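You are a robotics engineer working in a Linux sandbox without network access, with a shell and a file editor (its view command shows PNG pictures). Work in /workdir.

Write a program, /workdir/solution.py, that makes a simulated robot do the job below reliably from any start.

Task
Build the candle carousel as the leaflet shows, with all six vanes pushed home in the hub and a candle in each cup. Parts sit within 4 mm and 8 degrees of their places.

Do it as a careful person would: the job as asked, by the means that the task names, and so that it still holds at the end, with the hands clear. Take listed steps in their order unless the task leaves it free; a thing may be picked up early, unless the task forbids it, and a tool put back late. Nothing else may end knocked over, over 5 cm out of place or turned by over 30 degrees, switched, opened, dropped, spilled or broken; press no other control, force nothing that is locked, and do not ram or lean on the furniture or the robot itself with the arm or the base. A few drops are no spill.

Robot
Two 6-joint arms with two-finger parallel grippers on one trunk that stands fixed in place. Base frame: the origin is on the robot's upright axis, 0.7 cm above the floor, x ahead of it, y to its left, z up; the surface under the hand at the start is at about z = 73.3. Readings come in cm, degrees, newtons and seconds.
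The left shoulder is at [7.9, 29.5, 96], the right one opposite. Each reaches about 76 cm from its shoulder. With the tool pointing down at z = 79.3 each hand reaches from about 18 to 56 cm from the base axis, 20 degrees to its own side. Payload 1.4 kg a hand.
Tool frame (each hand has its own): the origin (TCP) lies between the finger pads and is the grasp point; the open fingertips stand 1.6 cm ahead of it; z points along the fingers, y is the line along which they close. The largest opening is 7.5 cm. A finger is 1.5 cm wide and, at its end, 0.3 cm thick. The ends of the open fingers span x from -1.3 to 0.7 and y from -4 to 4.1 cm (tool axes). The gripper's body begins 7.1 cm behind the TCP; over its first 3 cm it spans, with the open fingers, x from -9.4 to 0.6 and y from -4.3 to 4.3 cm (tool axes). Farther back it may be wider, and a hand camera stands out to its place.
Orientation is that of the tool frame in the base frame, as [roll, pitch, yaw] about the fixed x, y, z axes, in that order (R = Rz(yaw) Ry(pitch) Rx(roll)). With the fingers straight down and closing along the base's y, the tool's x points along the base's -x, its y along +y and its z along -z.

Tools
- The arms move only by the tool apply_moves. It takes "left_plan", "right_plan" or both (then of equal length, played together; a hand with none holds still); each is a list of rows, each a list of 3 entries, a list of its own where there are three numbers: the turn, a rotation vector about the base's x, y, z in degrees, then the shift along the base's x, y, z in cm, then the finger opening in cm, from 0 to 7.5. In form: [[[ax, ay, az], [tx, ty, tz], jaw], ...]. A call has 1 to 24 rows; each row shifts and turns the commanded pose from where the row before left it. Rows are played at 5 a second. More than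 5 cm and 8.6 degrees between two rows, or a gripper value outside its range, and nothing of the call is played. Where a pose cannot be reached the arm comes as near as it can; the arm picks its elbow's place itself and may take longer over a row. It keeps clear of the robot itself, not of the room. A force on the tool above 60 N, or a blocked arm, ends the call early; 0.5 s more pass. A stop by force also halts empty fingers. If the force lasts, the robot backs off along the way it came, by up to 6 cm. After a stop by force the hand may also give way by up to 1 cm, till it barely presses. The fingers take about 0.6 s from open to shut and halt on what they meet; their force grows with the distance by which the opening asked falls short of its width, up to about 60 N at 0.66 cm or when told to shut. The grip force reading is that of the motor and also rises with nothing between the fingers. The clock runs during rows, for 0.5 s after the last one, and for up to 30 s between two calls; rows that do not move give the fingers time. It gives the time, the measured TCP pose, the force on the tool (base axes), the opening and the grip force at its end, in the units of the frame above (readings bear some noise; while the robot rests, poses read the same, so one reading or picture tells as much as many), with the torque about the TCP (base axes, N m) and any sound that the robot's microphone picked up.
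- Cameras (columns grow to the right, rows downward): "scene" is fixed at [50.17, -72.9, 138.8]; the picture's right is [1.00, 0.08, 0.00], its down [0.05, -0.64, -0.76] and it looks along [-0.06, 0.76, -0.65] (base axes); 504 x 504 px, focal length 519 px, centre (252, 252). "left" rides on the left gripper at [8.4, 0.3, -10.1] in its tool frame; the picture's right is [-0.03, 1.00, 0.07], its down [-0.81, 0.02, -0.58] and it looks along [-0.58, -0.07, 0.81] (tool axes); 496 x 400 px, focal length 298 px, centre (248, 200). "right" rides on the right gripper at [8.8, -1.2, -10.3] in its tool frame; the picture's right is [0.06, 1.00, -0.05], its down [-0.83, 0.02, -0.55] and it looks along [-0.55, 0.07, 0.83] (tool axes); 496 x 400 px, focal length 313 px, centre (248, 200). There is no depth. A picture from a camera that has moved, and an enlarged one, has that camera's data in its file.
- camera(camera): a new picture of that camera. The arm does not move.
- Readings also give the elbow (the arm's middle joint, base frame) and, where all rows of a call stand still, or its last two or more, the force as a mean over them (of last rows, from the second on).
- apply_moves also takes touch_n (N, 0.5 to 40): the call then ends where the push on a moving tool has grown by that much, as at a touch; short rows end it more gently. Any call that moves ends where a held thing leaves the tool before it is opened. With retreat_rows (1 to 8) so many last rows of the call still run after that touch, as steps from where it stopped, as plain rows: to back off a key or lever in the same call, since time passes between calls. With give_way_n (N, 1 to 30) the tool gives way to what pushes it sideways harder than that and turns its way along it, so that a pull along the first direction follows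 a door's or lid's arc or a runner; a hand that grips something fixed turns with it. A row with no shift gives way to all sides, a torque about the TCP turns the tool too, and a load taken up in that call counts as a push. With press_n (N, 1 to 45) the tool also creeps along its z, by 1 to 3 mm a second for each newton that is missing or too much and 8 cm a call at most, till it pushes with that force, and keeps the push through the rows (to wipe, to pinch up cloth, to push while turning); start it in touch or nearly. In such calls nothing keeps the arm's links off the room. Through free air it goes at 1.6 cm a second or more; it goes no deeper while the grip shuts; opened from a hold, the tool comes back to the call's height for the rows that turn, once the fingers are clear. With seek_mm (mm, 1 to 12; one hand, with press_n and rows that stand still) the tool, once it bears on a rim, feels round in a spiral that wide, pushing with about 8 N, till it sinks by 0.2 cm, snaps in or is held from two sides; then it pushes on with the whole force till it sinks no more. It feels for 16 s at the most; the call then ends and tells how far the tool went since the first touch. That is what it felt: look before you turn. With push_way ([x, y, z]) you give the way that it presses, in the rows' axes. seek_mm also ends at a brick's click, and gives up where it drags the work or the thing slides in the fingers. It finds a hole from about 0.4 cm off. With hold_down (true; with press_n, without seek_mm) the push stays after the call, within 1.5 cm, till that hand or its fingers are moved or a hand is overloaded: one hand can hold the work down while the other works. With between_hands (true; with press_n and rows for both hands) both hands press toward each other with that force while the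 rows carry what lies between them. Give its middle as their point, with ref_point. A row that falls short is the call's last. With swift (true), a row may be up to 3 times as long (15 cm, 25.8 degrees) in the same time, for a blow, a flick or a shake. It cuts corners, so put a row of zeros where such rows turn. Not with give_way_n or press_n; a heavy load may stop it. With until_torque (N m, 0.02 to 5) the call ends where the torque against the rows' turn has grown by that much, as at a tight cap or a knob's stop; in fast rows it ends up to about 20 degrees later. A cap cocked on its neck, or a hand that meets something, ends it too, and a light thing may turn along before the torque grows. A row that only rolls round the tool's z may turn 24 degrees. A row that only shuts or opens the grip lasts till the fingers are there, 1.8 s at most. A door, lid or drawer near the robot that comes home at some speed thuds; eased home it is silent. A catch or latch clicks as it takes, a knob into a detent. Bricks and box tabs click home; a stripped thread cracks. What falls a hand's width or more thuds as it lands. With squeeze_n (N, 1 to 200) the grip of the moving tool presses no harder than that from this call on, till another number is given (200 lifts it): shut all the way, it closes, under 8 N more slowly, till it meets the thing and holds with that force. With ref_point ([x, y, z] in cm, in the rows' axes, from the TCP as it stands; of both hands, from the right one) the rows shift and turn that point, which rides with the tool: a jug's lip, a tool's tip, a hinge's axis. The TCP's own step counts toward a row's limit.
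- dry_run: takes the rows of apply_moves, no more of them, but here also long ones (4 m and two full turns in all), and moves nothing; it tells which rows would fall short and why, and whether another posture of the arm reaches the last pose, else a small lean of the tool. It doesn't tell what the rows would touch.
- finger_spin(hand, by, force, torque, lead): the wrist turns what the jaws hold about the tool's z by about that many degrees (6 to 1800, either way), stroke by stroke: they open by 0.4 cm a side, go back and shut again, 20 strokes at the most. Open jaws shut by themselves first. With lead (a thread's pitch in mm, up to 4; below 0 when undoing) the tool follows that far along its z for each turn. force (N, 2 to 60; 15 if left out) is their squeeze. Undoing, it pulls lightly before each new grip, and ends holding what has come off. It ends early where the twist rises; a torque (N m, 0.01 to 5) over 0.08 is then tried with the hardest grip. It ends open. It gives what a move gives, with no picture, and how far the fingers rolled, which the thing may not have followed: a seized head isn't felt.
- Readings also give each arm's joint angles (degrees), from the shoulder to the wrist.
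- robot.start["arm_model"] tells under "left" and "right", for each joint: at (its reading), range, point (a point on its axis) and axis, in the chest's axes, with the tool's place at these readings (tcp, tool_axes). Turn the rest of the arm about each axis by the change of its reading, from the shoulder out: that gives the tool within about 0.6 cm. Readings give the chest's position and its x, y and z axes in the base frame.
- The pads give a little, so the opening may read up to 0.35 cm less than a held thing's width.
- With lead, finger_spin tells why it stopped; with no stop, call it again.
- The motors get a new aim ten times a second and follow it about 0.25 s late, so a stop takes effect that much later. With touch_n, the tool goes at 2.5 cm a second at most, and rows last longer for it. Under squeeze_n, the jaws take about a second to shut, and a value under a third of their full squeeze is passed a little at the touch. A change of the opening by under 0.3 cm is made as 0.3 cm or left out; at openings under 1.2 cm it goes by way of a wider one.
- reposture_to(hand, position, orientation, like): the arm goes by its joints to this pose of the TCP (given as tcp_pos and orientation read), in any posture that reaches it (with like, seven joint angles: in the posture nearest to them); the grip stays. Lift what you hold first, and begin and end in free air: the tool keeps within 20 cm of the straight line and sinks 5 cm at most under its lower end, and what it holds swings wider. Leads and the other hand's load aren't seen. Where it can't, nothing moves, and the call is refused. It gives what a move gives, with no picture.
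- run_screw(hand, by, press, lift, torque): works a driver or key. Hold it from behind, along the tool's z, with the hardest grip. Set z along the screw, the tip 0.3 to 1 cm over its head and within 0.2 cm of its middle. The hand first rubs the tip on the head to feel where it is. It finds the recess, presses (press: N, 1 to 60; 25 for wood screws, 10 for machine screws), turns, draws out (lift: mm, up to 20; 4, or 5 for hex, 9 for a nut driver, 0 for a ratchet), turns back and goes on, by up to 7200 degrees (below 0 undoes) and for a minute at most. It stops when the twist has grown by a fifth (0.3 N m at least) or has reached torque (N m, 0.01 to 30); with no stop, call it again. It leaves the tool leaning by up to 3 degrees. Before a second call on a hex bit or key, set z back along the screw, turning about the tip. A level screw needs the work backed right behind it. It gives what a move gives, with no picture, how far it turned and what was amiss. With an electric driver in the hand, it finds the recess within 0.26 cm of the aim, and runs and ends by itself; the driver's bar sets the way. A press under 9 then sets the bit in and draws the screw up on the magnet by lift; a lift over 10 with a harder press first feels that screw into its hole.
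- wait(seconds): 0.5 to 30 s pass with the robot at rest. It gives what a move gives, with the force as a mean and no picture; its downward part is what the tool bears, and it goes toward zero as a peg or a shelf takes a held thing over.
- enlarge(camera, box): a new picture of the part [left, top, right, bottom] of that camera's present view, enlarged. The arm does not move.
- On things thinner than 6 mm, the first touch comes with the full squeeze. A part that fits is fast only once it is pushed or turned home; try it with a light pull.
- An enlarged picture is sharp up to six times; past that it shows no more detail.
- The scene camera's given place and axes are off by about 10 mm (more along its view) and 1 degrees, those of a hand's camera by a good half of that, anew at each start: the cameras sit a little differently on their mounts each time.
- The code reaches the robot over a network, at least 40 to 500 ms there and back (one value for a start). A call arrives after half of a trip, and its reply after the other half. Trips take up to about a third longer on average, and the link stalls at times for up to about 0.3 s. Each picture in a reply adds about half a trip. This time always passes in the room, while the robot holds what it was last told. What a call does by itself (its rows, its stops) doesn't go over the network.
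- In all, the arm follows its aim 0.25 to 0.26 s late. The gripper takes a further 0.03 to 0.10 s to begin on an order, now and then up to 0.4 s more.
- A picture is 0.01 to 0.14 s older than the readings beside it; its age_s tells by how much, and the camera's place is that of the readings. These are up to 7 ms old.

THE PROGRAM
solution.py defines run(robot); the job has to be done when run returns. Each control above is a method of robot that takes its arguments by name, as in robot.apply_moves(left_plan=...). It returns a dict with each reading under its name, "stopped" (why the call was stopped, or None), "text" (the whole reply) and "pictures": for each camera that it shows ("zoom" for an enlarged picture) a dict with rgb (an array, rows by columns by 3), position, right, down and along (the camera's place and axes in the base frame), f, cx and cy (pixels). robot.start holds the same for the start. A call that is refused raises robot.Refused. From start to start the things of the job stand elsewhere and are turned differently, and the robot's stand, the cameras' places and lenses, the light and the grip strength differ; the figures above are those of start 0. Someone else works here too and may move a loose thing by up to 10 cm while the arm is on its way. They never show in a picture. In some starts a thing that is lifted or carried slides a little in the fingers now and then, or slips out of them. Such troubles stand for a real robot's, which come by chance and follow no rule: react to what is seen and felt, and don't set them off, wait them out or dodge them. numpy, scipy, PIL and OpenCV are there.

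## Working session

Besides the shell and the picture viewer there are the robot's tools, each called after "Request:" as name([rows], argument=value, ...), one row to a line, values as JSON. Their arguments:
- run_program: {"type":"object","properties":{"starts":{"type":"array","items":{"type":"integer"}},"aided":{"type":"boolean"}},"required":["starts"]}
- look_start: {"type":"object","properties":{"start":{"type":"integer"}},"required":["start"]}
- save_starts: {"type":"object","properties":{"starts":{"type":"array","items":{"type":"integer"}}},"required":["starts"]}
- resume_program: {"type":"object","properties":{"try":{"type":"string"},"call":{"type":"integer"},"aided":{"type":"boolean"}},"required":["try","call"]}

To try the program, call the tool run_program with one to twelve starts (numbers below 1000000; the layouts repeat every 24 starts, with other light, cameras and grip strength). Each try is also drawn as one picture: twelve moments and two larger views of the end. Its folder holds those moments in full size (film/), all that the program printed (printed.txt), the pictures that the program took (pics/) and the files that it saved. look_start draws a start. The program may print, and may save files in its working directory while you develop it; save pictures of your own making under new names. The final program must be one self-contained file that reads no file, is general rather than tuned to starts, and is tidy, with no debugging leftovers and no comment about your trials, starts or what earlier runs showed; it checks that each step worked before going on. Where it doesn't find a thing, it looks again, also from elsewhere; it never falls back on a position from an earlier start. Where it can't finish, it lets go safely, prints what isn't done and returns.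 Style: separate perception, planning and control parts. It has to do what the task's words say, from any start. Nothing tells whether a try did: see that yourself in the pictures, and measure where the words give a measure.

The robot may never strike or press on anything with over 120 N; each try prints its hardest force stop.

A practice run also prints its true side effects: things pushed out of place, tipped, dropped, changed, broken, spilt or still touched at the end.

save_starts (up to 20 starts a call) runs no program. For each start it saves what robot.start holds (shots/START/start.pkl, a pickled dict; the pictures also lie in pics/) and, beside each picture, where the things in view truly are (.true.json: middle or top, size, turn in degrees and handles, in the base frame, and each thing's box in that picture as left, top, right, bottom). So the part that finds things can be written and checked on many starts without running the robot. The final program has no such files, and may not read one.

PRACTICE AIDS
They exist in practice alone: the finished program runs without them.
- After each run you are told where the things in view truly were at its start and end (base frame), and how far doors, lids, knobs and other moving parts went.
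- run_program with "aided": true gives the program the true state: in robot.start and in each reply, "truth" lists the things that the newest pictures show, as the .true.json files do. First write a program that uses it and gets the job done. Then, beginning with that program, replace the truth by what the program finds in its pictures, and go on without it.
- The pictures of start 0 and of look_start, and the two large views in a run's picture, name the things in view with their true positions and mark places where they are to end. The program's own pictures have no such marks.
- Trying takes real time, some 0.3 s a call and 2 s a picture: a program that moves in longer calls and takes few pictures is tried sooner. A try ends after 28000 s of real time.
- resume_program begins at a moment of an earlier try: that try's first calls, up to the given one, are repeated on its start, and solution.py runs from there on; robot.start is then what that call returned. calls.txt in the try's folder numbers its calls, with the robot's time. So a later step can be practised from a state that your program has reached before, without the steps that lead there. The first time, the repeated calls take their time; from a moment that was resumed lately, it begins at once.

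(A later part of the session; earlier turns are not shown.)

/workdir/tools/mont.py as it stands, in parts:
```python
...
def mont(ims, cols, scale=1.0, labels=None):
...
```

```bash
cd /workdir && cat src/a_geom.py src/b_shapes.py
```

```text
import itertools
from dataclasses import dataclass, field, replace

import cv2
import numpy as np
from scipy.optimize import least_squares
from scipy.spatial import ConvexHull
from scipy.spatial.transform import Rotation

# ----------------------------------------------------------------------------------------
# Geometry. Lengths are in cm and angles in degrees; a pose is a 4 x 4 matrix.
# ----------------------------------------------------------------------------------------

X, Y, Z = np.eye(3)


def unit(v):
    v = np.asarray(v, float)
    return v / np.maximum(np.linalg.norm(v, axis=-1, keepdims=True), 1e-12)


def length(v):
    return np.linalg.norm(v, axis=-1)


def wrap(angle, period=360.0):
    return (angle + period / 2) % period - period / 2


def rot(vector):
    """Rotation matrix of a rotation vector."""
    x, y, z = np.radians(vector)
    angle = max(np.sqrt(x * x + y * y + z * z), 1e-9)
    k = np.array([[0, -z, y], [z, 0, -x], [-y, x, 0]]) / angle
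    return np.eye(3) + np.sin(angle) * k + (1 - np.cos(angle)) * k @ k


def rotvec(matrix):
    return Rotation.from_matrix(matrix[..., :3, :3]).as_rotvec(degrees=True)


def pose(rotation=None, position=(0, 0, 0)):
    out = np.eye(4)
    if rotation is not None:
        out[:3, :3] = rotation
    out[:3, 3] = position
    return out


def shift(x=0.0, y=0.0, z=0.0):
    return pose(None, (x, y, z))


def turn(vector, about=(0, 0, 0)):
    """Pose that turns by a rotation vector about a point."""
    r = rot(vector)
    return pose(r, np.asarray(about) - r @ about)


def inverse(p):
    return np.linalg.inv(p)


def apply(p, points):
    return np.asarray(points) @ p[:3, :3].T + p[:3, 3]


def heading(v):
    return np.degrees(np.arctan2(v[..., 1], v[..., 0]))


def level(angle):
    """Level unit vector with the given heading."""
    a = np.radians(angle)
    return np.stack([np.cos(a), np.sin(a), np.zeros_like(a)], -1)


def angle_between(a, b):
    return np.degrees(np.arccos(np.clip(np.sum(unit(a) * unit(b), -1), -1, 1)))


def nudge(p, step):
    """Shift a pose by step[:3] and turn it about its own origin by step[3:], in outer axes."""
    return pose(rot(step[3:]) @ p[:3, :3], p[:3, 3] + step[:3])


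def gap(a, b):
    """The nudge that takes pose a to pose b."""
    return np.r_[b[:3, 3] - a[:3, 3], rotvec(b[:3, :3] @ a[:3, :3].T)]


def between(a, b, share):
    return nudge(a, gap(a, b) * share)


class Kinematics:
    """Closed-form kinematics of one arm. Joints: pan, shoulder, elbow, pitch, roll, spin."""

    def __init__(self, model, chest):
        points, axes = np.array(model["point"]), np.array(model["axis"])
        at, limits = np.array(model["at"]), np.array(model["range"])
        wrist = points[5] + axes[5] * ((points[6] - points[5]) @ axes[5])
        forearm = points[4] - points[3]
        outward = np.cross(axes[1], Z)
        self.shoulder = np.r_[points[0, :2], points[1, 2]] + chest
        self.offset = (points[1] - points[0]) @ outward
        self.upper = length(points[3] - points[1])
        self.fore = length(forearm)
        self.link = length(wrist - points[4])
        self.bend = at[1] + at[3] - np.degrees(np.arctan2(forearm @ outward, forearm[2]))
        self.wrist_in_tool = np.array(model["tool_axes"]) @ (wrist - model["tcp"])
        self.limits = np.array([[-110, 110], limits[1], [self.bend, limits[3, 1]], limits[4],
                                limits[5] - 90, limits[6]])

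    def chain(self, q):
        """Shoulder, elbow, pitch joint and wrist positions, and the tool's pose."""
        q = np.radians(np.asarray(q, float))[..., None]
        out = np.cos(q[..., 0, :]) * X + np.sin(q[..., 0, :]) * Y
        side = np.cross(Z, out)

        def along(angle):
            return np.sin(angle) * out + np.cos(angle) * Z

        shoulder = self.shoulder + self.offset * out
        elbow = shoulder + self.upper * along(q[..., 1, :])
        pitch = elbow + self.fore * along(q[..., 1, :] + q[..., 2, :] - np.radians(self.bend))
        link = along(q[..., 1:4, :].sum(-2))
        wrist = pitch + self.link * link
        z = np.cos(q[..., 4, :]) * link + np.sin(q[..., 4, :]) * side
        neutral = np.cross(side, link)
        x = np.cos(q[..., 5, :]) * neutral + np.sin(q[..., 5, :]) * np.cross(z, neutral)
        tool = np.zeros(z.shape[:-1] + (4, 4))
        tool[..., :3, :3] = np.stack([x, np.cross(z, x), z], -1)
        tool[..., :3, 3] = wrist - tool[..., :3, :3] @ self.wrist_in_tool
        tool[..., 3, 3] = 1
        return shoulder, elbow, pitch, wrist, tool

    def forward(self, q):
        return self.chain(q)[-1]

    def solve(self, tool):
        """Joint angles for tool poses; out of reach, the elbow comes out beyond its limit."""
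        x, z = tool[..., :3, 0], tool[..., :3, 2]
        wrist = tool[..., :3, 3] + tool[..., :3, :3] @ self.wrist_in_tool - self.shoulder
        pan = heading(wrist)
        out, side = level(pan), level(pan + 90)
        link_angle = np.arctan2(-np.sum(z * out, -1), -z[..., 2]) + np.pi
        link = np.sin(link_angle)[..., None] * out + np.cos(link_angle)[..., None] * Z
        neutral = np.cross(side, link)
        spin = np.arctan2(np.sum(x * np.cross(z, neutral), -1), np.sum(x * neutral, -1))
        reach = np.sum(wrist * out, -1) - self.offset - self.link * np.sin(link_angle)
        rise = wrist[..., 2] - self.link * np.cos(link_angle)
        cosine = (reach**2 + rise**2 - self.upper**2 - self.fore**2) / (2 * self.upper * self.fore)
        elbow = np.arccos(np.clip(cosine, -1, 1)) - np.sqrt(2 * np.maximum(cosine - 1, 0))
        shoulder = np.arctan2(reach, rise) - np.arctan2(
            self.fore * np.sin(elbow), self.upper + self.fore * np.cos(elbow))
        elbow = elbow + np.radians(self.bend)
        roll = np.arcsin(np.clip(np.sum(z * side, -1), -1, 1))
        return np.degrees(np.stack(
            [np.radians(pan), shoulder, elbow, link_angle - shoulder - elbow, roll, spin], -1))

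    def room(self, q):
        """Each joint's distance from its nearer limit."""
        return np.minimum(q - self.limits[:, 0], self.limits[:, 1] - q)


# ----------------------------------------------------------------------------------------
# Models: the shapes of the kit's parts and of the hand.
# ----------------------------------------------------------------------------------------

PLAIN, WOOD, WAX, RED, GREEN, WHITE, BRASS, BROWN, GREY = range(9)


def spaced(a, b, step):
    """Evenly spaced points between two points, the ends left out."""
    a, b = np.asarray(a, float), np.asarray(b, float)
    n = max(1, int(round(length(b - a) / step)))
    return a + (b - a) * ((np.arange(n) + 0.5) / n)[:, None]


def block(xs, ys, zs):
    return np.array(list(itertools.product(xs, ys, zs)), float)


class Shape:
    """A union of convex solids, with the edges that a camera can see on it."""

    def __init__(self, step=0.25):
        self.step = step
        self.edges = np.zeros((0, 14))  # point, direction, two face normals, crease flag, paint
        self.flanks = np.zeros((0, 7))  # axis point, radius, normal (radial, axial), paint
        self.planes = np.zeros((0, 4))
        self.firsts = []
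        self.solids = []

    def _add_edges(self, points, *rest):
        columns = [np.broadcast_to(c, (len(points), np.shape(c)[-1])) for c in rest]
        self.edges = np.vstack([self.edges, np.hstack([points] + columns)])

    def solid(self, corners):
        """Add a convex solid that hides and obstructs, but has no edges to be matched."""
        hull = ConvexHull(corners)
        self.firsts.append(len(self.planes))
        self.planes = np.vstack([self.planes, np.unique(hull.equations.round(5), axis=0)])
        self.solids.append(hull.points[hull.vertices])
        points = np.vstack(self.solids)
        self.middle = (points.min(0) + points.max(0)) / 2
        self.radius = length(points - self.middle).max()
        return self

    def faceted(self, corners, paint, creases=True):
        hull = ConvexHull(corners)
        for a, others in enumerate(hull.neighbors):
            for b in others[others > a]:
                na, nb = hull.equations[a, :3], hull.equations[b, :3]
                if na @ nb < 0.999:
                    p, q = hull.points[np.intersect1d(hull.simplices[a], hull.simplices[b])]
                    self._add_edges(spaced(p, q, self.step), unit(q - p), na, nb,
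                                    [creases and na @ nb < 0.3], [paint])
        return self.solid(corners)

    def turned(self, profile, paint, at=(0, 0, 0), creases=()):
        """Add a body of revolution; the profile lists (radius, height) from the bottom up."""
        profile = np.array([(0, profile[0][1]), *profile, (0, profile[-1][1])], float)
        normals = unit(np.diff(profile, axis=0))[:, ::-1] * (1, -1)
        for i, (r, z) in enumerate(profile[1:-1]):
            count = max(8, int(2 * np.pi * r / self.step))
            out = level(np.arange(count) * 360 / count)
            na, nb = (n[0] * out + n[1] * Z for n in normals[i:i + 2])
            self._add_edges(at + r * out + z * Z, np.cross(Z, out), na, nb, [i in creases], [paint])
        ring = level(np.arange(0, 360, 15 if profile[:, 0].max() > 3 else 36))
        for a, b, normal in zip(profile, profile[1:], normals):
            if normal[0] > 0.1:
                self.solid(np.vstack([at + r * ring + z * Z for r, z in (a, b)]))
                rows = [[*(at + z * Z), r, *normal, paint] for r, z in spaced(a, b, self.step)]
                self.flanks = np.vstack([self.flanks, rows])
        return self

    def mark(self, line, normal, paint=PLAIN, step=None):
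        """Add a visible line on a face, such as the rim of a hole."""
        for p, q in zip(line, line[1:]):
            self._add_edges(spaced(p, q, step or self.step), unit(q - p), normal, normal,
                            [True], [paint])
        return self

    def hole(self, at, radius):
        return self.mark(at + radius * level(np.arange(0, 361, 20)), Z)

    def outline(self, eye):
        """Visible edge points, their directions, outward normals (0 at creases) and paints."""
        e = self.edges
        sight = unit(eye - e[:, :3])
        a, b = np.sum(sight * e[:, 6:9], 1), np.sum(sight * e[:, 9:12], 1)
        rim = a * b < 0
        keep = rim | ((np.minimum(a, b) > 0.15) & (e[:, 12] > 0))
        found = [np.c_[e[:, :6], (e[:, 6:9] + e[:, 9:12]) * rim[:, None], e[:, 13]][keep]]
        f = self.flanks
        sight = eye - f[:, :3]
        cosine = (f[:, 3] - f[:, 5] / f[:, 4] * sight[:, 2]) / (length(sight[:, :2]) + 1e-9)
        seen = np.abs(cosine) < 0.98
        f, azimuth, spread = f[seen], heading(sight[seen]), np.degrees(np.arccos(cosine[seen]))
        for out in (level(azimuth + spread), level(azimuth - spread)):
            found.append(np.c_[f[:, :3] + f[:, 3:4] * out, f[:, 4:5] * Z - f[:, 5:6] * out,
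                               f[:, 4:5] * out + f[:, 5:6] * Z, f[:, 6]])
        found = np.vstack(found)
        found = found[~self.hides(found[:, :3], eye)]
        return found[:, :3], found[:, 3:6], found[:, 6:9], found[:, 9].astype(int)

    def hides(self, points, eye, grow=-0.015):
        """Which points have this shape between them and the eye."""
        start = points + 0.25 * unit(eye - points)
        a = (start @ self.planes[:, :3].T + self.planes[:, 3] - grow).astype(np.float32)
        slope = (self.planes @ np.r_[eye, 1] - grow).astype(np.float32) - a + np.float32(1e-7)
        share = -a / slope
        enter = np.maximum.reduceat(np.where(slope < 0, share, 0), self.firsts, axis=1)
        leave = np.minimum.reduceat(np.where(slope > 0, share, 1), self.firsts, axis=1)
        return (np.maximum(enter, 0) < np.minimum(leave, 1)).any(1)

    def distance(self, points):
        """A lower bound on the distance of points from the shape, negative inside it."""
        outside = points @ self.planes[:, :3].T + self.planes[:, 3]
        return np.maximum.reduceat(outside, self.firsts, axis=-1).min(-1)
```

```bash
cd /workdir && cat src/c_kit.py src/d_view.py src/e_fit.py
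```

```text
# The kit at unit size. Every part's z is up as it is built in; a vane's x runs from its tenon.
PLATE_TOP, PIN_TOP, CUP_TOP, CUP_FLOOR = 1.72, 3.3, 3.07, 1.97
CUPS = block((-5.01, 5.01), (-5.98, 5.98), (0,))
POST_SPACING = 6.935
POST_SHOULDERS, POST_TOP = (1.26, 14.75), 16.05
SHAFT_TOP = 18.66
BRIDGE_THICKNESS = 1.15
HUB_FLAT, HUB_THICKNESS = 2.5, 2.26
TENON = 1.225
BOARD_THICKNESS = 0.85
BOARD_SPAN = np.array([(-40.4, -17.9), (40.4, 12.0)])


def board_shape():
    shape = Shape().solid(block(*BOARD_SPAN.T, (-BOARD_THICKNESS, 0)))
    shape.solid(block((-36.6, -27.9), (5.3, 8.3), (0, 1.56)))
    for x, y in itertools.product((17.1, 31.0), (-11.7, -3.0, 5.7)):
        shape.solid(block((x - 2.8, x + 2.8), (y - 0.42, y + 0.42), (0, 1.38)))
    return shape


def base_shape():
    shape = Shape(1.0).turned([(9.61, 0), (9.61, 1.5), (9.4, PLATE_TOP)], BROWN)
    shape.step = 0.3
    shape.turned([(0.29, PLATE_TOP), (0.29, 3.15), (0.15, PIN_TOP)], PLAIN)
    for cup in CUPS:
        shape.turned([(1.74, 1.92), (1.74, 1.97), (1.138, 1.97), (1.138, CUP_TOP)], BRASS, cup, [3])
        shape.hole(cup + (CUP_TOP - 0.08) * Z, 0.882)
    for x in (-POST_SPACING, POST_SPACING):
        shape.hole((x, 0, PLATE_TOP - 0.07), 0.44)
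    return shape


def turntable_shape():
    shape = Shape(0.3).turned([(4.445, 0), (4.445, 1.51)], WHITE, creases=[1])
    shape.turned([(0.72, 1.51), (0.72, 10.4), (0.28, 10.79)], WOOD)
    shape.turned([(0.282, 10.79), (0.282, 18.5), (0.14, SHAFT_TOP)], BRASS)
    for angle in (90, 210, 330):
        shape.turned([(1.095, 2.18), (0.03, 6.44)], GREEN, 2.987 * level(angle))
    return shape


def candle_shape():
    return Shape(0.15).turned([(0.77, 0), (0.87, 0.1), (0.87, 4.79), (0.42, 5.25)], WAX)


def post_shape():
    low, high = POST_SHOULDERS
    shape = Shape(0.25).turned(
        [(0.82, low), (0.82, 2.41), (0.605, 2.78), (0.79, 3.25), (0.615, 3.61), (0.806, 7.93),
         (0.65, 12.41), (0.81, 12.95), (0.64, 13.4), (0.82, 13.9), (0.82, high)], RED)
    shape.step = 0.15
    shape.turned([(0.32, 0), (0.44, 0.12), (0.44, low)], WOOD)
    return shape.turned([(0.44, high), (0.44, POST_TOP - 0.12), (0.32, POST_TOP)], WOOD)


def bridge_shape():
    shape = Shape().faceted(block((-8.28, 8.28), (-1.245, 1.245), (0, BRIDGE_THICKNESS)), GREEN)
    for x in (-POST_SPACING, POST_SPACING):
        shape.hole((x, 0, BRIDGE_THICKNESS - 0.08), 0.453)
    return shape.hole((0, 0, BRIDGE_THICKNESS - 0.13), 0.341)


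def hub_shape():
    ring = level(np.arange(30, 360, 60)) * HUB_FLAT / np.cos(np.pi / 6)
    shape = Shape(0.15).faceted(np.vstack([ring, ring + HUB_THICKNESS * Z]), RED)
    shape.turned([(0.683, HUB_THICKNESS), (0.683, 3.43), (0.783, 3.83), (0.24, 4.66)], WOOD)
    socket = block((HUB_FLAT - 0.08,), (-0.427, 0.427), (-0.295, 0.295))[[0, 1, 3, 2, 0]]
    for angle in range(0, 360, 60):
        shape.mark((socket + HUB_THICKNESS / 2 * Z) @ rot(angle * Z).T, level(angle))
    return shape


def vane_shape():
    shape = Shape(0.2).faceted(np.vstack([block((0,), (-0.32, 0.32), (-0.2, 0.2)), block(
        (0.12, TENON), (-0.42, 0.42), (-0.295, 0.295))]), WOOD)
    shape.faceted(block((TENON, 7.51), (-0.53, 0.53), (-0.46, 0.46)), WOOD)
    blade = np.vstack([block((x,), (-w, w), (-0.06, 0.06))
                       for x, w in ((4.08, 1.08), (10.275, 2.135), (11.24, 1.165))])
    return shape.faceted(blade @ rot(27 * X).T, WOOD, creases=False)


SHAPES = {"board": board_shape(), "base": base_shape(), "turntable": turntable_shape(),
          "candle": candle_shape(), "post": post_shape(), "bridge": bridge_shape(),
          "hub": hub_shape(), "vane": vane_shape()}


class View:
    """One picture with its lens; the camera's pose is kept elsewhere."""

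    def __init__(self, picture, camera):
        self.camera = camera
        self.rgb = picture["rgb"]
        self.f = picture["f"]
        self.centre = np.array([picture["cx"], picture["cy"]]) - 0.5
        self.size = np.array(self.rgb.shape[1::-1])
        self.logs = np.log(cv2.GaussianBlur(self.rgb.astype(np.float32), (0, 0), 0.9) + 20)
        levels = np.exp(self.logs)
        around = cv2.GaussianBlur(levels, (0, 0), 4)
        gx, gy = (cv2.Scharr(levels, -1, i, 1 - i) / 32 / around for i in (1, 0))
        gx, gy = (1.6 * g - g.mean(2, keepdims=True) for g in (gx, gy))
        self.tensor = np.dstack([(gx * gx).sum(2), (gx * gy).sum(2), (gy * gy).sum(2)])

    def pixels(self, points):
        return self.centre + self.f * points[..., :2] / np.maximum(points[..., 2:], 0.5)

    def shows(self, pixels, border=3):
        return np.all((pixels > border) & (pixels < self.size - 1 - border), -1)

    @staticmethod
    def sample(image, pixels):
        return cv2.remap(image, pixels.astype(np.float32), None, cv2.INTER_LINEAR)

    def contrast(self, pixels, normals):
        """Strength of the edges across the given normals; pixels is a 2-d array of points."""
        t = self.sample(self.tensor, pixels)
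        nx, ny = np.moveaxis(normals.astype(np.float32), -1, 0)
        across = t[..., 0] * nx * nx + 2 * t[..., 1] * nx * ny + t[..., 2] * ny * ny
        return np.sqrt(np.abs(across)) - np.sqrt(np.abs(t[..., 0] + t[..., 2] - across))

    def painted(self, pixels, paint):
        return 1.0

    def likeness(self, pixels, normals, paint):
        """How much the picture looks like the border of something with the given paint."""
        c = np.maximum(self.contrast(pixels, normals), 0)
        return c / (c + 0.04) * self.painted(pixels - 2.5 * normals, paint)

    def edges_near(self, pixels, normals, paint, reach):
        """Offsets and strengths of the edges met along each normal."""
        steps = np.arange(-reach - 1, reach + 2.0)
        line = pixels[:, None] + steps[:, None] * normals[:, None]
        aside = (normals[:, ::-1] * (1, -1))[:, None]
        c = sum(self.contrast(line + k * aside, normals[:, None]) for k in (-1.3, 0, 1.3)) / 3
        before, here, after = c[:, :-2], c[:, 1:-1], c[:, 2:]
        peak = (here > before) & (here >= after) & (here > 0.008)
        offsets = steps[1:-1] + peak * 0.5 * (after - before) / (2 * here - before - after + 1e-9)
        inside = self.painted(line[:, 1:-1] - 2.5 * normals[:, None], paint[:, None])
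        return offsets, peak * here / (np.abs(here) + 0.04) * inside


def camera_pose(picture):
    return pose(np.array([picture[k] for k in ("right", "down", "along")]).T, picture["position"])


@dataclass
class Fit:
    """Where a shape lies before a camera, and how well the picture bears that out."""
    relative: np.ndarray
    scale: float
    information: np.ndarray
    quality: float
    support: int
    surprise: float

    @property
    def merit(self):
        return self.quality * min(1.0, 0.8 + self.support / 300) - 0.004 * self.surprise


class Matcher:
    """Aligns a shape's outline with the edges of a view.

    The seven unknowns are a nudge of the pose, in camera axes, and the change of size.
    `hidden` tells which points, in camera coordinates, other things cover."""

    def __init__(self, view, shape, relative, scale, spread, hidden=None):
        self.view, self.shape, self.hidden = view, shape, hidden
        self.relative, self.scale = relative, scale
        self.spread = spread + 1e-8 * np.eye(7)
        self.stiffness = np.linalg.inv(self.spread)

    def trace(self, change, most=400):
        """Outline pixels, their normals, paints, depths and slopes against the unknowns."""
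        relative, scale = nudge(self.relative, change[:6]), self.scale + change[6]
        axes = relative[:3, :3]
        points, along, outward, paint = self.shape.outline(-axes.T @ relative[:3, 3] / scale)
        arms = scale * points @ axes.T
        points = arms + relative[:3, 3]
        keep = np.flatnonzero(self.view.shows(self.view.pixels(points)) & (points[:, 2] > 2))
        keep = keep[::len(keep) // (2 * most) + 1]
        if self.hidden and len(keep):
            keep = keep[~self.hidden(points[keep])]
        keep = keep[::len(keep) // most + 1]
        points, arms, outward = points[keep], arms[keep], outward[keep]
        pixels = self.view.pixels(points)
        normals = unit(self.view.pixels(points + 0.01 * along[keep] @ axes.T) - pixels)
        normals = normals[:, ::-1] * (1, -1)
        outside = self.view.pixels(points + 0.01 * outward @ axes.T) - pixels
        normals[np.sum(normals * outside, 1) < 0] *= -1
        depth = points[:, 2:]
        slope = np.c_[normals, -np.sum(normals * points[:, :2] / depth, 1)] * self.view.f / depth
        slopes = np.c_[slope, np.radians(np.cross(arms, slope)), np.sum(slope * arms, 1) / scale]
        return pixels, normals, paint[keep] * outward.any(1), depth[:, 0], slopes

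    def slides(self, change, count):
        """Starting values that slide the whole outline onto strong edges."""
        pixels, normals, paint, depth, _ = self.trace(change, 120)
        if len(pixels) < 12:
            return []
        f, relative = self.view.f, nudge(self.relative, change[:6])
        ray = np.r_[(pixels.mean(0) - self.view.centre) / f, 1]
        slope = np.c_[np.eye(2), -ray[:2]] * f / depth.mean()
        arm = ray * depth.mean() - relative[:3, 3]
        slopes = np.c_[slope, np.radians(np.cross(arm, slope)), slope @ arm / self.scale]
        spread = slopes @ self.spread @ slopes.T + np.eye(2)
        reach = np.minimum(3.5 * np.sqrt(np.diag(spread)), 130)
        if reach.max() < 6:
            return [change]
        step = max(1.5, reach.max() / 45)
        grid = np.stack(np.meshgrid(*(np.arange(-r, r, step) for r in reach)), -1)
        shifts = grid.reshape(-1, 2)
        score = self.view.likeness(pixels[:, None] + shifts, normals[:, None], paint[:, None])
        score = cv2.GaussianBlur(score.mean(0).reshape(grid.shape[:2]), (0, 0), 1.0)
        peak = (score == cv2.dilate(score, np.ones((5, 5)))).ravel()
        weighted = shifts @ np.linalg.inv(spread)
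        score = score.ravel() * peak * np.exp(-0.02 * np.sum(weighted * shifts, 1))
        best = [i for i in np.argsort(-score)[:count] if score[i] > 0.6 * score.max()]
        return [change + self.spread @ slopes.T @ weighted[i] for i in best]

    def refine(self, change, blurs):
        for blur in blurs:
            pixels, normals, paint, depth, slopes = self.trace(change, 150 if blur > 2 else 400)
            if len(pixels) < 12:
                return None
            offsets, strength = self.view.edges_near(pixels, normals, paint, int(2.5 * blur) + 2)
            noise = np.maximum(0.4 * blur, 0.012 * self.view.f / depth)
            trust = min(1.0, 80 / len(pixels)) / noise**2
            step = np.zeros(7)
            for width in (blur, blur, 0.8 * blur, 0.7 * blur):
                pull = strength * np.exp(-0.5 * ((offsets - (slopes @ step)[:, None]) / width)**2)
                chosen = offsets[np.arange(len(pixels)), pull.argmax(1)]
                weighted = slopes.T * pull.max(1) * trust
                information = weighted @ slopes
                step = np.linalg.solve(information + self.stiffness,
                                       weighted @ chosen - self.stiffness @ change)
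            change = change + step
        near = np.abs(offsets - (slopes @ step)[:, None]) < np.maximum(1.2, 3 * noise)[:, None]
        quality = np.minimum((strength * near).max(1) / 0.35, 1).mean()
        return Fit(nudge(self.relative, change[:6]), self.scale + change[6], information,
                   quality, len(pixels), change @ self.stiffness @ change)

    def best(self, starts=(np.zeros(7),), good=0.75):
        """The best fit from the given starting values, or None if too little is in view."""
        fits = []
        for start in starts:
            for change in self.slides(start, 3):
                for blurs in ((3, 2, 1.3), (8, 5, 3, 2, 1.3)):
                    if max((fit.merit for fit in fits), default=0) < good or len(starts) > 1:
                        fits += filter(None, [self.refine(change, blurs)])
        return max(fits, key=lambda fit: fit.merit, default=None)
```

```bash
cd /workdir && cat tools/devarm.py tools/watchdog.py tools/tab.py tools/view.py tools/mont.py; ls start0 start0/pics; ls shots/7 shots/7/pics
```

```text
import pickle, time, os, sys
np.set_printoptions(precision=2,suppress=True,linewidth=200)
LOG=open('log.txt','w',buffering=1)
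def log(*a): print(*a,file=LOG)
def tool_pose(p,yaw=0,tilt=0,lean=0):
    return pose(rot(Z*yaw)@rot(X*lean)@rot(-Y*tilt)@np.diag([-1.,1,-1]),p)
class Dev:
    def __init__(s,robot):
        s.robot=robot; s.r=d=robot.start; s.shots=[]
        am=d.get('arm_model') or pickle.load(open('/workdir/shots/0/start.pkl','rb'))['arm_model']
        s.K={h:Kinematics(am[h],np.array(d['chest position'])) for h in('left','right')}
        s.C={h:s.rd(h) for h in s.K}; s.jaw={h:7.5 for h in s.K}; s.hist={h:[s.q(h)] for h in s.K}
    def rd(s,h): return pose(Rotation.from_euler('xyz',s.r[h+'_orientation'],degrees=True).as_matrix(),s.r[h+'_tcp_pos'])
    def q(s,h): return s.K[h].solve(s.rd(h))
    def go(s,h,T,jaw=None,still=1,joint=True,step=4,**kw):
        K=s.K[h]; C=s.C[h]
        if jaw is not None: s.jaw[h]=jaw
        q0,q1=K.solve(C),K.solve(T)
        if K.room(q1).min()<3: log('UNREACHABLE',h,T[:3,3],q1); return False
        g=gap(C,T); n=max(1,int(np.ceil(max(length(g[:3])/step*1.3,length(g[3:])/6,np.abs(q1-q0).max()/6))))
        rows=[]
        for k in range(1,n+1):
            N=K.forward(q0+(q1-q0)*k/n) if joint else between(s.C[h],T,k/n)
            g=gap(C,N); C=N; rows.append([g[3:].tolist(),g[:3].tolist(),s.jaw[h]])
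        rows+=[[[0,0,0],[0,0,0],s.jaw[h]]]*still
        for i in range(0,len(rows),24):
            s.r=s.robot.apply_moves(**{h+'_plan':rows[i:i+24]},**kw)
            if s.r['stopped']: log('STOP',s.r['stopped']); break
        s.C[h]=T; s.hist[h].append(s.q(h))
        extra=[l for l in s.r['text'].split('\n') if not l.startswith(('time','left_','right_','chest','left joints','right joints'))]
        log(h,T[:3,3],'q',q1,'lag',q1-s.q(h),'F',s.r[h+'_ft_force'],'w',s.r[h+'_grip_width'],extra)
        return True
    def pic(s,cam,at=None,span=None):
        if at is None: r=s.robot.camera(camera=cam); p=r['pictures'][cam]; s.last=p
        else:
            c=s.last; v=np.array(at)-c['position']; z=v@c['along']
            u=c['cx']+c['f']*(v@c['right'])/z; w=c['cy']+c['f']*(v@c['down'])/z; e=max(c['f']*span/z/2,35)
            H,W=c['rgb'].shape[:2]
            b=[int(max(u-e,0)),int(max(w-e,0)),int(min(u+e,W)),int(min(w+e,H))]
            if b[2]-b[0]<20 or b[3]-b[1]<20: return
            r=s.robot.enlarge(camera=cam,box=b); p=r['pictures']['zoom']; p['box']=b
            log('zoom',b,p['rgb'].shape,p['f']/c['f'],p['cx'],p['cy'])
        s.shots.append(dict(cam=cam,pic=p,T={h:s.rd(h) for h in s.K},read={k:v for k,v in s.r.items() if k not in('pictures','text','truth')},truth=r.get('truth'),hist={h:s.hist[h][-3:] for h in s.K}))
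        return p
    def save(s): pickle.dump(s.shots,open('shots.pkl','wb'))
import os as _os, threading as _th, time as _time, faulthandler as _fh
def _watch(limit):
    _time.sleep(limit); _fh.dump_traceback(open('watchdog.txt','w')); _os._exit(3)
_th.Thread(target=_watch,args=(WATCH,),daemon=True).start()
import json,glob,pickle,sys
for s in map(int,sys.argv[1:]):
    th={}
    for f in glob.glob(f'shots/{s}/pics/*.true.json'):
        for t in json.load(open(f))['things']:
            th[(t['name'],tuple(t['centre']))]=t
    d=pickle.load(open(f'shots/{s}/start.pkl','rb'))
    p=d['pictures']
    print('==',s,'cam',p['scene']['position'].round(0),p['scene']['f'],p['left']['f'],p['right']['f'])
    out={}
    for (n,c),t in th.items():
        n=n.split()[-1]
        out.setdefault(n+str(max(t['size'])),[]).append('%.0f,%.0f'%c[:2]+(' y%d'%t['yaw'] if n in('vane','bridge','board') else '')+(' t%d'%t['tilt'] if t['tilt'] else '')+(' z%.1f'%t['foot_top_z'][0] if n=='hub' else ''))
    print('  '+' | '.join(k+' '+'; '.join(v) for k,v in out.items()))
import pickle,sys,cv2,numpy as np
sys.path.insert(0,'/workdir/tools')
from mont import mont
S=pickle.load(open(sys.argv[1],'rb')); idx=list(map(int,sys.argv[4:]))
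cv2.imwrite('/workdir/v/a.png',mont([S[i]['pic']['rgb'][:,:,::-1] for i in idx],int(sys.argv[2]),float(sys.argv[3]),idx))
import sys, cv2, numpy as np
def mont(ims, cols, scale=1.0, labels=None):
    h=max(i.shape[0] for i in ims); w=max(i.shape[1] for i in ims)
    rows=(len(ims)+cols-1)//cols
    o=np.zeros((rows*h,cols*w,3),np.uint8)
    for k,i in enumerate(ims):
        i=i.copy()
        if labels: cv2.putText(i,str(labels[k]),(4,16),0,0.55,(0,255,255),2)
        o[k//cols*h:k//cols*h+i.shape[0],k%cols*w:k%cols*w+i.shape[1]]=i
    if scale!=1: o=cv2.resize(o,None,fx=scale,fy=scale,interpolation=cv2.INTER_AREA if scale<1 else cv2.INTER_CUBIC)
    return o
if __name__=='__main__':
    out,cols,scale=sys.argv[1],int(sys.argv[2]),float(sys.argv[3])
    fs=sys.argv[4:]
    cv2.imwrite(out,mont([cv2.imread(f) for f in fs],cols,scale,['/'.join(f.split('/')[1:]).replace('pics/','')[-30:] for f in fs]))
start0:
pics

start0/pics:
000_left.json
000_left.png
000_right.json
000_right.png
000_scene.json
000_scene.png
shots/7:
pics
start.pkl

shots/7/pics:
000_left.json
000_left.png
000_left.true.json
000_right.json
000_right.png
000_right.true.json
000_scene.json
000_scene.png
000_scene.true.json
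```

View /workdir/start0/pics/000_scene.png

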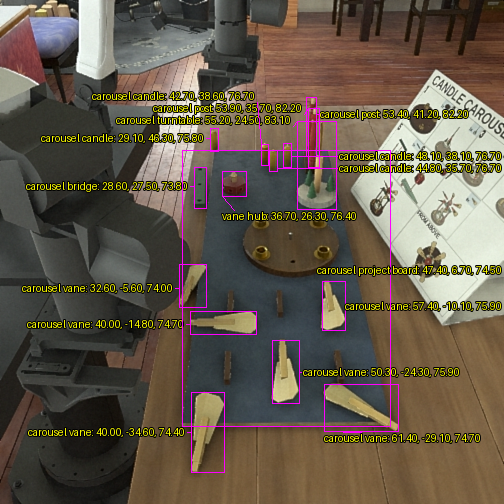

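```bash
cd /workdir && python tools/view.py runs/009_start7/shots.pkl 3 0.9 0 1 3 8 21 25 && python tools/tab.py $(seq 0 23); python -c "
import json
d=json.load(open('shots/7/pics/000_scene.true.json'))
for t in d['things']: print(t)
print({k:v for k,v in d.items() if k!='things'})"
```

```text
== 0 cam [ 50. -73. 139.] 519.4 297.5 312.8
  turntable18.0 55,24 | post15.5 53,41; 54,36 | bridge15.9 29,28 y99 | hub5.6 37,26 z74.1 | vane10.8 33,-6 y84 t47; 40,-15 y5 t14; 57,-10 y-85; 40,-35 y87 t13; 50,-24 y-85; 61,-29 y148 t14 | candle5.1 48,38; 43,39; 29,46; 45,36 | board77.8 47,7 y-85
== 1 cam [ 15.   5. 183.] 386.6 277.9 322.4
  turntable18.7 61,23 | post16.1 63,40; 63,34 | bridge16.6 41,16 y82 | hub5.8 49,28 z75.1 | vane11.2 40,-14 y113 t14; 51,-13 y-93; 59,-13 y87; 40,-33 y-101 t15; 51,-26 y81 t17; 59,-36 y-45 t3 | candle5.3 54,39; 42,26; 46,33; 66,33
== 2 cam [  7.  14. 178.] 467.8 270.4 272.4
  turntable19.4 52,9 | post16.7 57,29; 57,24 | bridge17.2 31,-19 y84 | hub6.0 42,14 z74.2 | vane11.6 29,6 y80 t46; 44,-25 y-94; 53,-26 y-94; 33,-43 y-59 t13; 44,-43 y-113 t14; 52,-40 y-94 | candle5.5 54,20; 41,32; 54,33; 43,20 | board83.8 45,-6 y-94
== 3 cam [ 30.  27. 181.] 570.1 303.9 322.2
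  turntable18.3 61,12 | post15.7 65,28; 65,23 | bridge16.2 42,3 y85 | hub5.6 50,15 z74.6 | vane11.0 36,-13 y88 t41; 51,-23 y-95; 62,-22 y17 t27; 37,-41 y-52 t10; 50,-36 y-95; 58,-37 y-95 | candle5.2 50,22; 44,27; 69,17; 43,32 | board79.0 53,-5 y-95
== 4 cam [ 13.  39. 175.] 493.7 312.8 329.9
  turntable18.4 48,32 | post15.8 49,49; 50,44 | bridge16.3 33,16 y91 | hub5.7 38,26 z74.4 | vane11.0 31,-5 y72 t8; 46,-4 y-84; 58,-5 y-18 t45; 38,-24 y36 t14; 47,-18 y-84; 59,-16 y112 t8 | candle5.2 51,54; 56,48; 24,40; 42,40 | board79.7 44,14 y-84
== 5 cam [ 16. -18. 184.] 507.3 296.7 305.4
  turntable19.1 47,18 | post16.4 49,36; 50,30 | bridge16.9 30,5 y94 | hub5.9 35,18 z75.8 | vane11.5 30,-17 y-84 t14; 25,-3 y83 t48; 49,-17 y107 t14; 32,-32 y-60 t4; 40,-36 y-84 t14; 53,-36 y-92 t33 | candle5.4 30,42; 52,38; 27,16; 54,28 | board82.7 42,-0 y-86
== 6 cam [ 14.  27. 180.] 537.3 281.5 333.1
  turntable18.6 50,17 | post16.0 53,35; 53,29 | bridge16.5 36,2 y95 | hub5.8 40,22 z74.1 | vane11.2 58,-18 y-8 t34; 43,-18 y133 t6; 31,-13 y-81 t7; 35,-32 y137 t14; 51,-30 y90 t166; 60,-39 y141 t14 | candle5.3 34,36; 35,41; 55,37; 44,39
== 7 cam [ 20.  23. 179.] 431.7 304.2 276.2
  turntable18.7 53,29 | post16.1 54,47; 54,42 | bridge16.6 37,41 y90 | hub5.8 42,30 z75.5 | vane11.2 40,-7 y14 t7; 55,-2 y-164 t14; 66,-16 y-121 t31; 42,-26 y-101 t48; 50,-21 y-85; 58,-20 y-85 | candle5.3 43,49; 46,48; 42,36; 36,11 | board80.9 47,11 y-85
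== 8 cam [ 12. -22. 179.] 563.6 306.5 274.0
  turntable18.7 56,18 | post16.1 55,36; 56,30 | bridge16.6 33,-6 y94 t27 | hub5.8 41,14 z75.4 | vane11.2 40,-19 y-86; 49,-18 y-86; 66,-33 y-84 t41; 39,-33 y-152 t26; 50,-32 y-86; 57,-35 y111 t14 | candle5.3 31,14; 38,36; 57,27; 50,24 | board81.0 48,-0 y-86
== 9 cam [ 17.  33. 174.] 472.6 303.8 330.0
  turntable19.3 44,26 | post16.6 49,45; 49,39 | bridge17.1 25,-2 y-90 | hub6.0 35,29 z74.0 | vane11.6 33,-11 y-81 t14; 38,-11 y93; 47,-10 y-91; 25,-24 y179 t22; 40,-23 y65 t10; 49,-21 y56 t31 | candle5.5 35,41; 25,46; 31,47; 43,35 | base19.9 42,9
== 10 cam [  6.  22. 214.] 586.0 318.0 287.0
  turntable19.2 56,18 | post16.6 62,37; 61,31 | bridge17.1 35,14 y-79 | hub6.0 48,17 z74.9 | vane11.6 38,-17 y-95; 32,-10 y-90 t7; 54,-23 y-27 t166; 35,-30 y115 t14; 46,-32 y-95; 57,-35 y4 t14 | candle5.5 48,36; 61,27; 40,26; 56,41
== 11 cam [ 21. -29. 178.] 548.4 295.1 329.8
  turntable18.6 53,22 | post16.0 57,35; 57,29 | bridge16.5 38,5 y85 | hub5.7 45,16 z75.4 | vane11.1 34,-17 y131 t13; 49,-18 y-88; 59,-14 y15 t28; 37,-36 y179 t12; 40,-26 y-3 t14; 61,-33 y31 t12 | candle5.3 65,18 t84; 33,41; 36,33; 62,24
== 12 cam [  4.  -2. 176.] 528.4 308.7 266.4
  turntable18.5 50,28 | post16.0 52,43; 52,38 | bridge16.4 34,13 y93 | hub5.7 39,27 z74.9 | vane11.1 34,-13 y-45 t14; 47,-12 y99; 63,-10 y-87 t39; 35,-24 y172 t26; 48,-26 y78; 56,-24 y-85 | candle5.3 37,41; 52,48; 46,47; 30,17
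== 13 cam [ 21. -14. 175.] 550.3 298.1 325.0
  turntable18.5 48,31 | post16.0 57,42; 57,37 | bridge16.4 33,16 y82 | hub5.7 37,32 z74.3 | vane11.1 34,-7 y-93 t1; 28,5 y-92 t12; 55,-7 y-4 t22; 31,-24 y-67 t14; 41,-23 y-96; 50,-24 y-96 | candle5.3 51,37; 33,38; 32,51 | board80.3 44,9 y-96 | base19.1 47,8
== 14 cam [-10. -93. 227.] 692.4 317.8 275.9
  turntable18.9 53,16 | post16.3 55,34; 55,28 | bridge16.8 34,-4 y-66 | hub5.8 35,18 z75.7 | vane11.4 37,-23 y163 t39; 50,-20 y55 t14; 62,-22 y-79 t14; 35,-40 y95 t14; 47,-34 y-88; 57,-40 y51 t14 | candle5.4 60,18; 49,34; 58,24; 48,39 | board81.8 46,-2 y-88
== 15 cam [ 13.  21. 188.] 445.3 299.5 272.7
  turntable18.1 50,28 | post15.6 54,44; 54,38 | bridge16.0 30,6 y-83 | hub5.6 39,33 z74.8 | vane10.9 28,-9 y-34 t12; 43,-12 y51 t14; 52,-9 y95; 34,-21 y88; 42,-28 y-79 t9; 51,-22 y-92 | candle5.1 61,51; 30,49; 57,41; 32,46
== 16 cam [ 27.   2. 186.] 393.7 266.3 324.0
  turntable18.9 55,21 | post16.3 56,42; 57,36 | bridge16.8 34,19 y71 | hub5.9 44,25 z75.2 | vane11.4 41,-11 y-168 t31; 52,-13 y-85; 58,-10 y-81 t4; 44,-26 y-93; 53,-27 y-85; 63,-30 y-176 t14 | candle5.4 41,43; 65,14; 62,30; 49,48
== 17 cam [  9.  -9. 182.] 409.2 302.6 313.2
  turntable18.4 60,20 | post15.8 62,37; 62,31 | bridge16.3 39,2 y67 | hub5.7 46,23 z75.5 | vane11.0 33,-21 y-85 t15; 50,-15 y-94; 58,-16 y-94; 38,-33 y-29 t14; 48,-29 y-94; 57,-30 y66 | candle5.2 39,34; 38,45; 61,44; 41,18
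== 18 cam [ 12.   6. 212.] 656.6 292.6 301.2
  turntable17.9 57,24 | post15.4 60,41; 60,36 | bridge15.9 37,22 y-101 | hub5.6 48,21 z74.3 | vane10.8 34,3 y129 t28; 35,-21 y82 t46; 53,-14 y174 t14; 42,-22 y82; 51,-25 y81; 59,-23 y-90 | candle5.1 36,50; 54,46; 54,50; 46,45 | board77.7 50,8 y-90
== 19 cam [  4. -27. 210.] 686.2 325.5 306.3
  turntable18.5 49,21 | post15.9 49,38; 50,32 | bridge16.4 32,8 y86 | hub5.7 36,23 z75.8 | vane11.1 31,-13 y117 t14; 43,-15 y-87; 52,-15 y-87; 35,-32 y9 t4; 44,-29 y-87; 55,-31 y-10 t14 | candle5.2 56,38; 49,43; 24,42; 42,42 | board80.1 42,3 y-87
== 20 cam [ 32. -21. 184.] 463.9 278.0 294.1
  turntable19.3 52,23 | post16.6 56,42; 56,36 | bridge17.1 30,31 y-76 t15 | hub6.0 39,24 z75.8 | vane11.6 55,-14 y-21 t5; 34,14 y179 t11; 64,-10 y113 t14; 39,-34 y113 t14; 53,-29 y-89 t14; 61,-35 y-67 t9 | candle5.5 34,6; 41,33; 61,41; 60,28 | board83.5 49,5 y-86
== 21 cam [ 17. -25. 178.] 552.8 268.0 272.7
  turntable18.1 51,24 | post15.6 53,41; 53,36 | bridge16.1 30,18 y99 | hub5.6 41,27 z75.0 | vane10.9 34,-10 y88; 43,-9 y-162 t20; 58,-13 y-100 t47; 33,-24 y-118 t4; 42,-24 y-92; 53,-30 y86 t14 | candle5.1 39,38; 56,34; 47,49; 47,35 | board78.6 43,7 y-92
== 22 cam [ 16. -34. 213.] 692.4 318.9 268.9
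  turntable18.6 66,22 | post16.0 67,36; 67,31 | bridge16.5 43,11 y-90 | hub5.8 53,16 z74.0 | vane11.2 40,-13 y-32 t26; 52,-16 y-96; 61,-16 y-96; 39,-35 y-144 t12; 51,-30 y-96; 63,-29 y-103 t14 | candle5.3 51,32; 48,41; 49,24; 53,36 | board80.5 54,3 y-96
== 23 cam [ 21.  -3. 182.] 505.0 296.7 326.1
  turntable19.2 52,26 | post16.5 52,45; 52,39 | bridge17.0 26,21 y-96 t20 | hub5.9 40,26 z75.7 | vane11.5 31,-14 y6 t4; 42,-9 y99 t1; 51,-10 y-90; 33,-26 y-62; 42,-25 y-90; 51,-26 y-53 t9 | candle5.4 27,40; 56,33; 27,51; 56,45 | board83.1 42,8 y-90
{'name': 'carousel turntable', 'centre': [52.6, 28.6, 84.8], 'size': [8.9, 8.9, 18.7], 'yaw': 144.0, 'tilt': 0, 'foot_top_z': [75.5, 94.2], 'box': [133, 270, 146, 297]}
{'name': 'carousel post', 'centre': [53.9, 47.3, 83.8], 'size': [1.6, 1.6, 16.1], 'yaw': -117.0, 'tilt': 0, 'foot_top_z': [75.8, 91.9], 'box': [52, 317, 85, 333]}
{'name': 'carousel post', 'centre': [54.4, 41.5, 83.8], 'size': [1.6, 1.6, 16.1], 'yaw': -165.0, 'tilt': 0, 'foot_top_z': [75.8, 91.9], 'box': [77, 300, 106, 318]}
{'name': 'carousel bridge', 'centre': [37.0, 40.8, 76.0], 'size': [16.6, 2.5, 1.2], 'yaw': 90.0, 'tilt': 0, 'foot_top_z': [75.5, 76.6], 'box': [108, 356, 166, 401]}
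{'name': 'vane hub', 'centre': [41.6, 29.9, 77.8], 'size': [5.0, 5.8, 4.7], 'yaw': 98.0, 'tilt': 0, 'foot_top_z': [75.5, 80.2]}
{'name': 'carousel vane', 'centre': [40.4, -6.6, 77.4], 'size': [11.2, 3.8, 2.2], 'yaw': 14.0, 'tilt': 7, 'foot_top_z': [76.0, 78.7], 'box': [279, 233, 318, 264]}
{'name': 'carousel vane', 'centre': [54.9, -1.5, 76.1], 'size': [11.2, 3.8, 2.2], 'yaw': -164.0, 'tilt': 14, 'foot_top_z': [74.5, 77.6], 'box': [232, 204, 269, 235]}
{'name': 'carousel vane', 'centre': [66.5, -15.5, 75.4], 'size': [11.2, 3.8, 2.2], 'yaw': -121.0, 'tilt': 31, 'foot_top_z': [73.3, 77.5], 'box': [246, 150, 288, 164]}
{'name': 'carousel vane', 'centre': [42.3, -26.5, 76.2], 'size': [11.2, 3.8, 2.2], 'yaw': -101.0, 'tilt': 48, 'foot_top_z': [74.0, 78.3], 'box': [336, 191, 377, 212]}
{'name': 'carousel vane', 'centre': [49.8, -20.8, 77.3], 'size': [11.2, 3.8, 2.2], 'yaw': -85.0, 'tilt': 0, 'foot_top_z': [76.2, 78.4], 'box': [304, 174, 339, 205]}
{'name': 'carousel vane', 'centre': [58.5, -20.1, 77.3], 'size': [11.2, 3.8, 2.2], 'yaw': -85.0, 'tilt': 0, 'foot_top_z': [76.2, 78.4], 'box': [282, 151, 317, 181]}
{'name': 'carousel candle', 'centre': [42.7, 48.7, 78.1], 'size': [1.7, 1.7, 5.3], 'yaw': -122.0, 'tilt': 0, 'foot_top_z': [75.5, 80.8], 'box': [91, 369, 105, 378]}
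{'name': 'carousel candle', 'centre': [45.6, 47.9, 78.1], 'size': [1.7, 1.7, 5.3], 'yaw': 171.0, 'tilt': 0, 'foot_top_z': [75.5, 80.8], 'box': [88, 356, 103, 365]}
{'name': 'carousel candle', 'centre': [41.9, 36.3, 78.1], 'size': [1.7, 1.7, 5.3], 'yaw': 167.0, 'tilt': 0, 'foot_top_z': [75.5, 80.8], 'box': [141, 340, 153, 349]}
{'name': 'carousel candle', 'centre': [36.0, 10.7, 78.1], 'size': [1.7, 1.7, 5.3], 'yaw': -119.0, 'tilt': 0, 'foot_top_z': [75.5, 80.8], 'box': [249, 297, 256, 308]}
{'name': 'carousel project board', 'centre': [47.2, 11.4, 75.9], 'size': [80.9, 29.9, 2.5], 'yaw': -85.0, 'tilt': 0, 'foot_top_z': [74.6, 77.1], 'box': [54, 139, 381, 431]}
{'time_s': 0.0}
```

View /workdir/v/a.png

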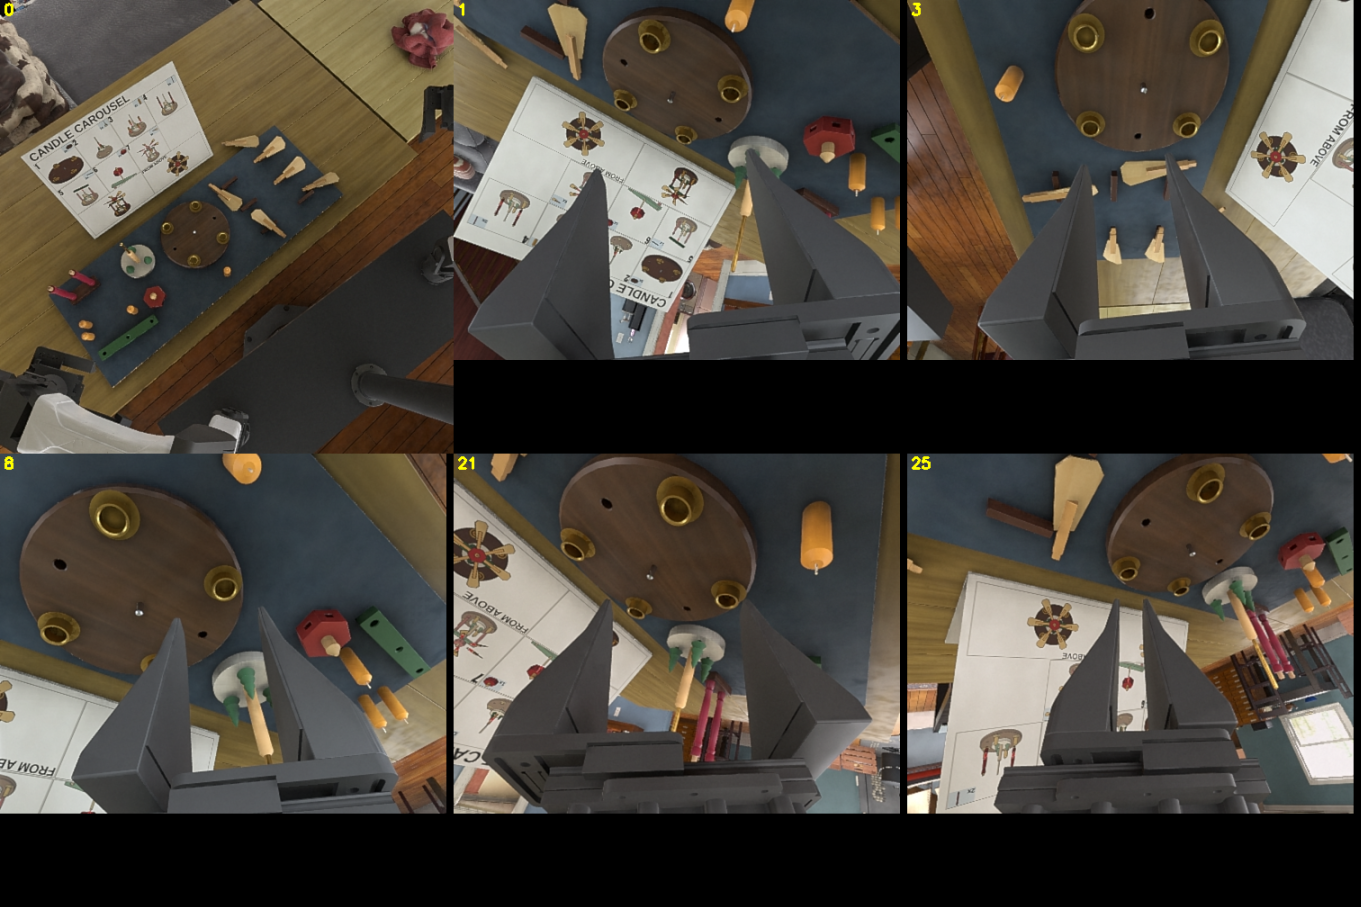

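```bash
cd /workdir && python - <<'E'
import pickle,cv2,sys
sys.path.insert(0,'tools')
from mont import mont
S=pickle.load(open('runs/009_start7/shots.pkl','rb'))
T=pickle.load(open('runs/009_start4/shots.pkl','rb'))
import numpy as np
def g(s): return (255*(s['pic']['rgb'][140:,:,::-1]/255.)**0.6).astype('uint8')
cv2.imwrite('v/a.png',mont([g(S[1]),g(S[21]),g(S[25]),g(T[2]),g(T[22]),g(T[28])],2,1.7))
E
```

```text
(no output)
```

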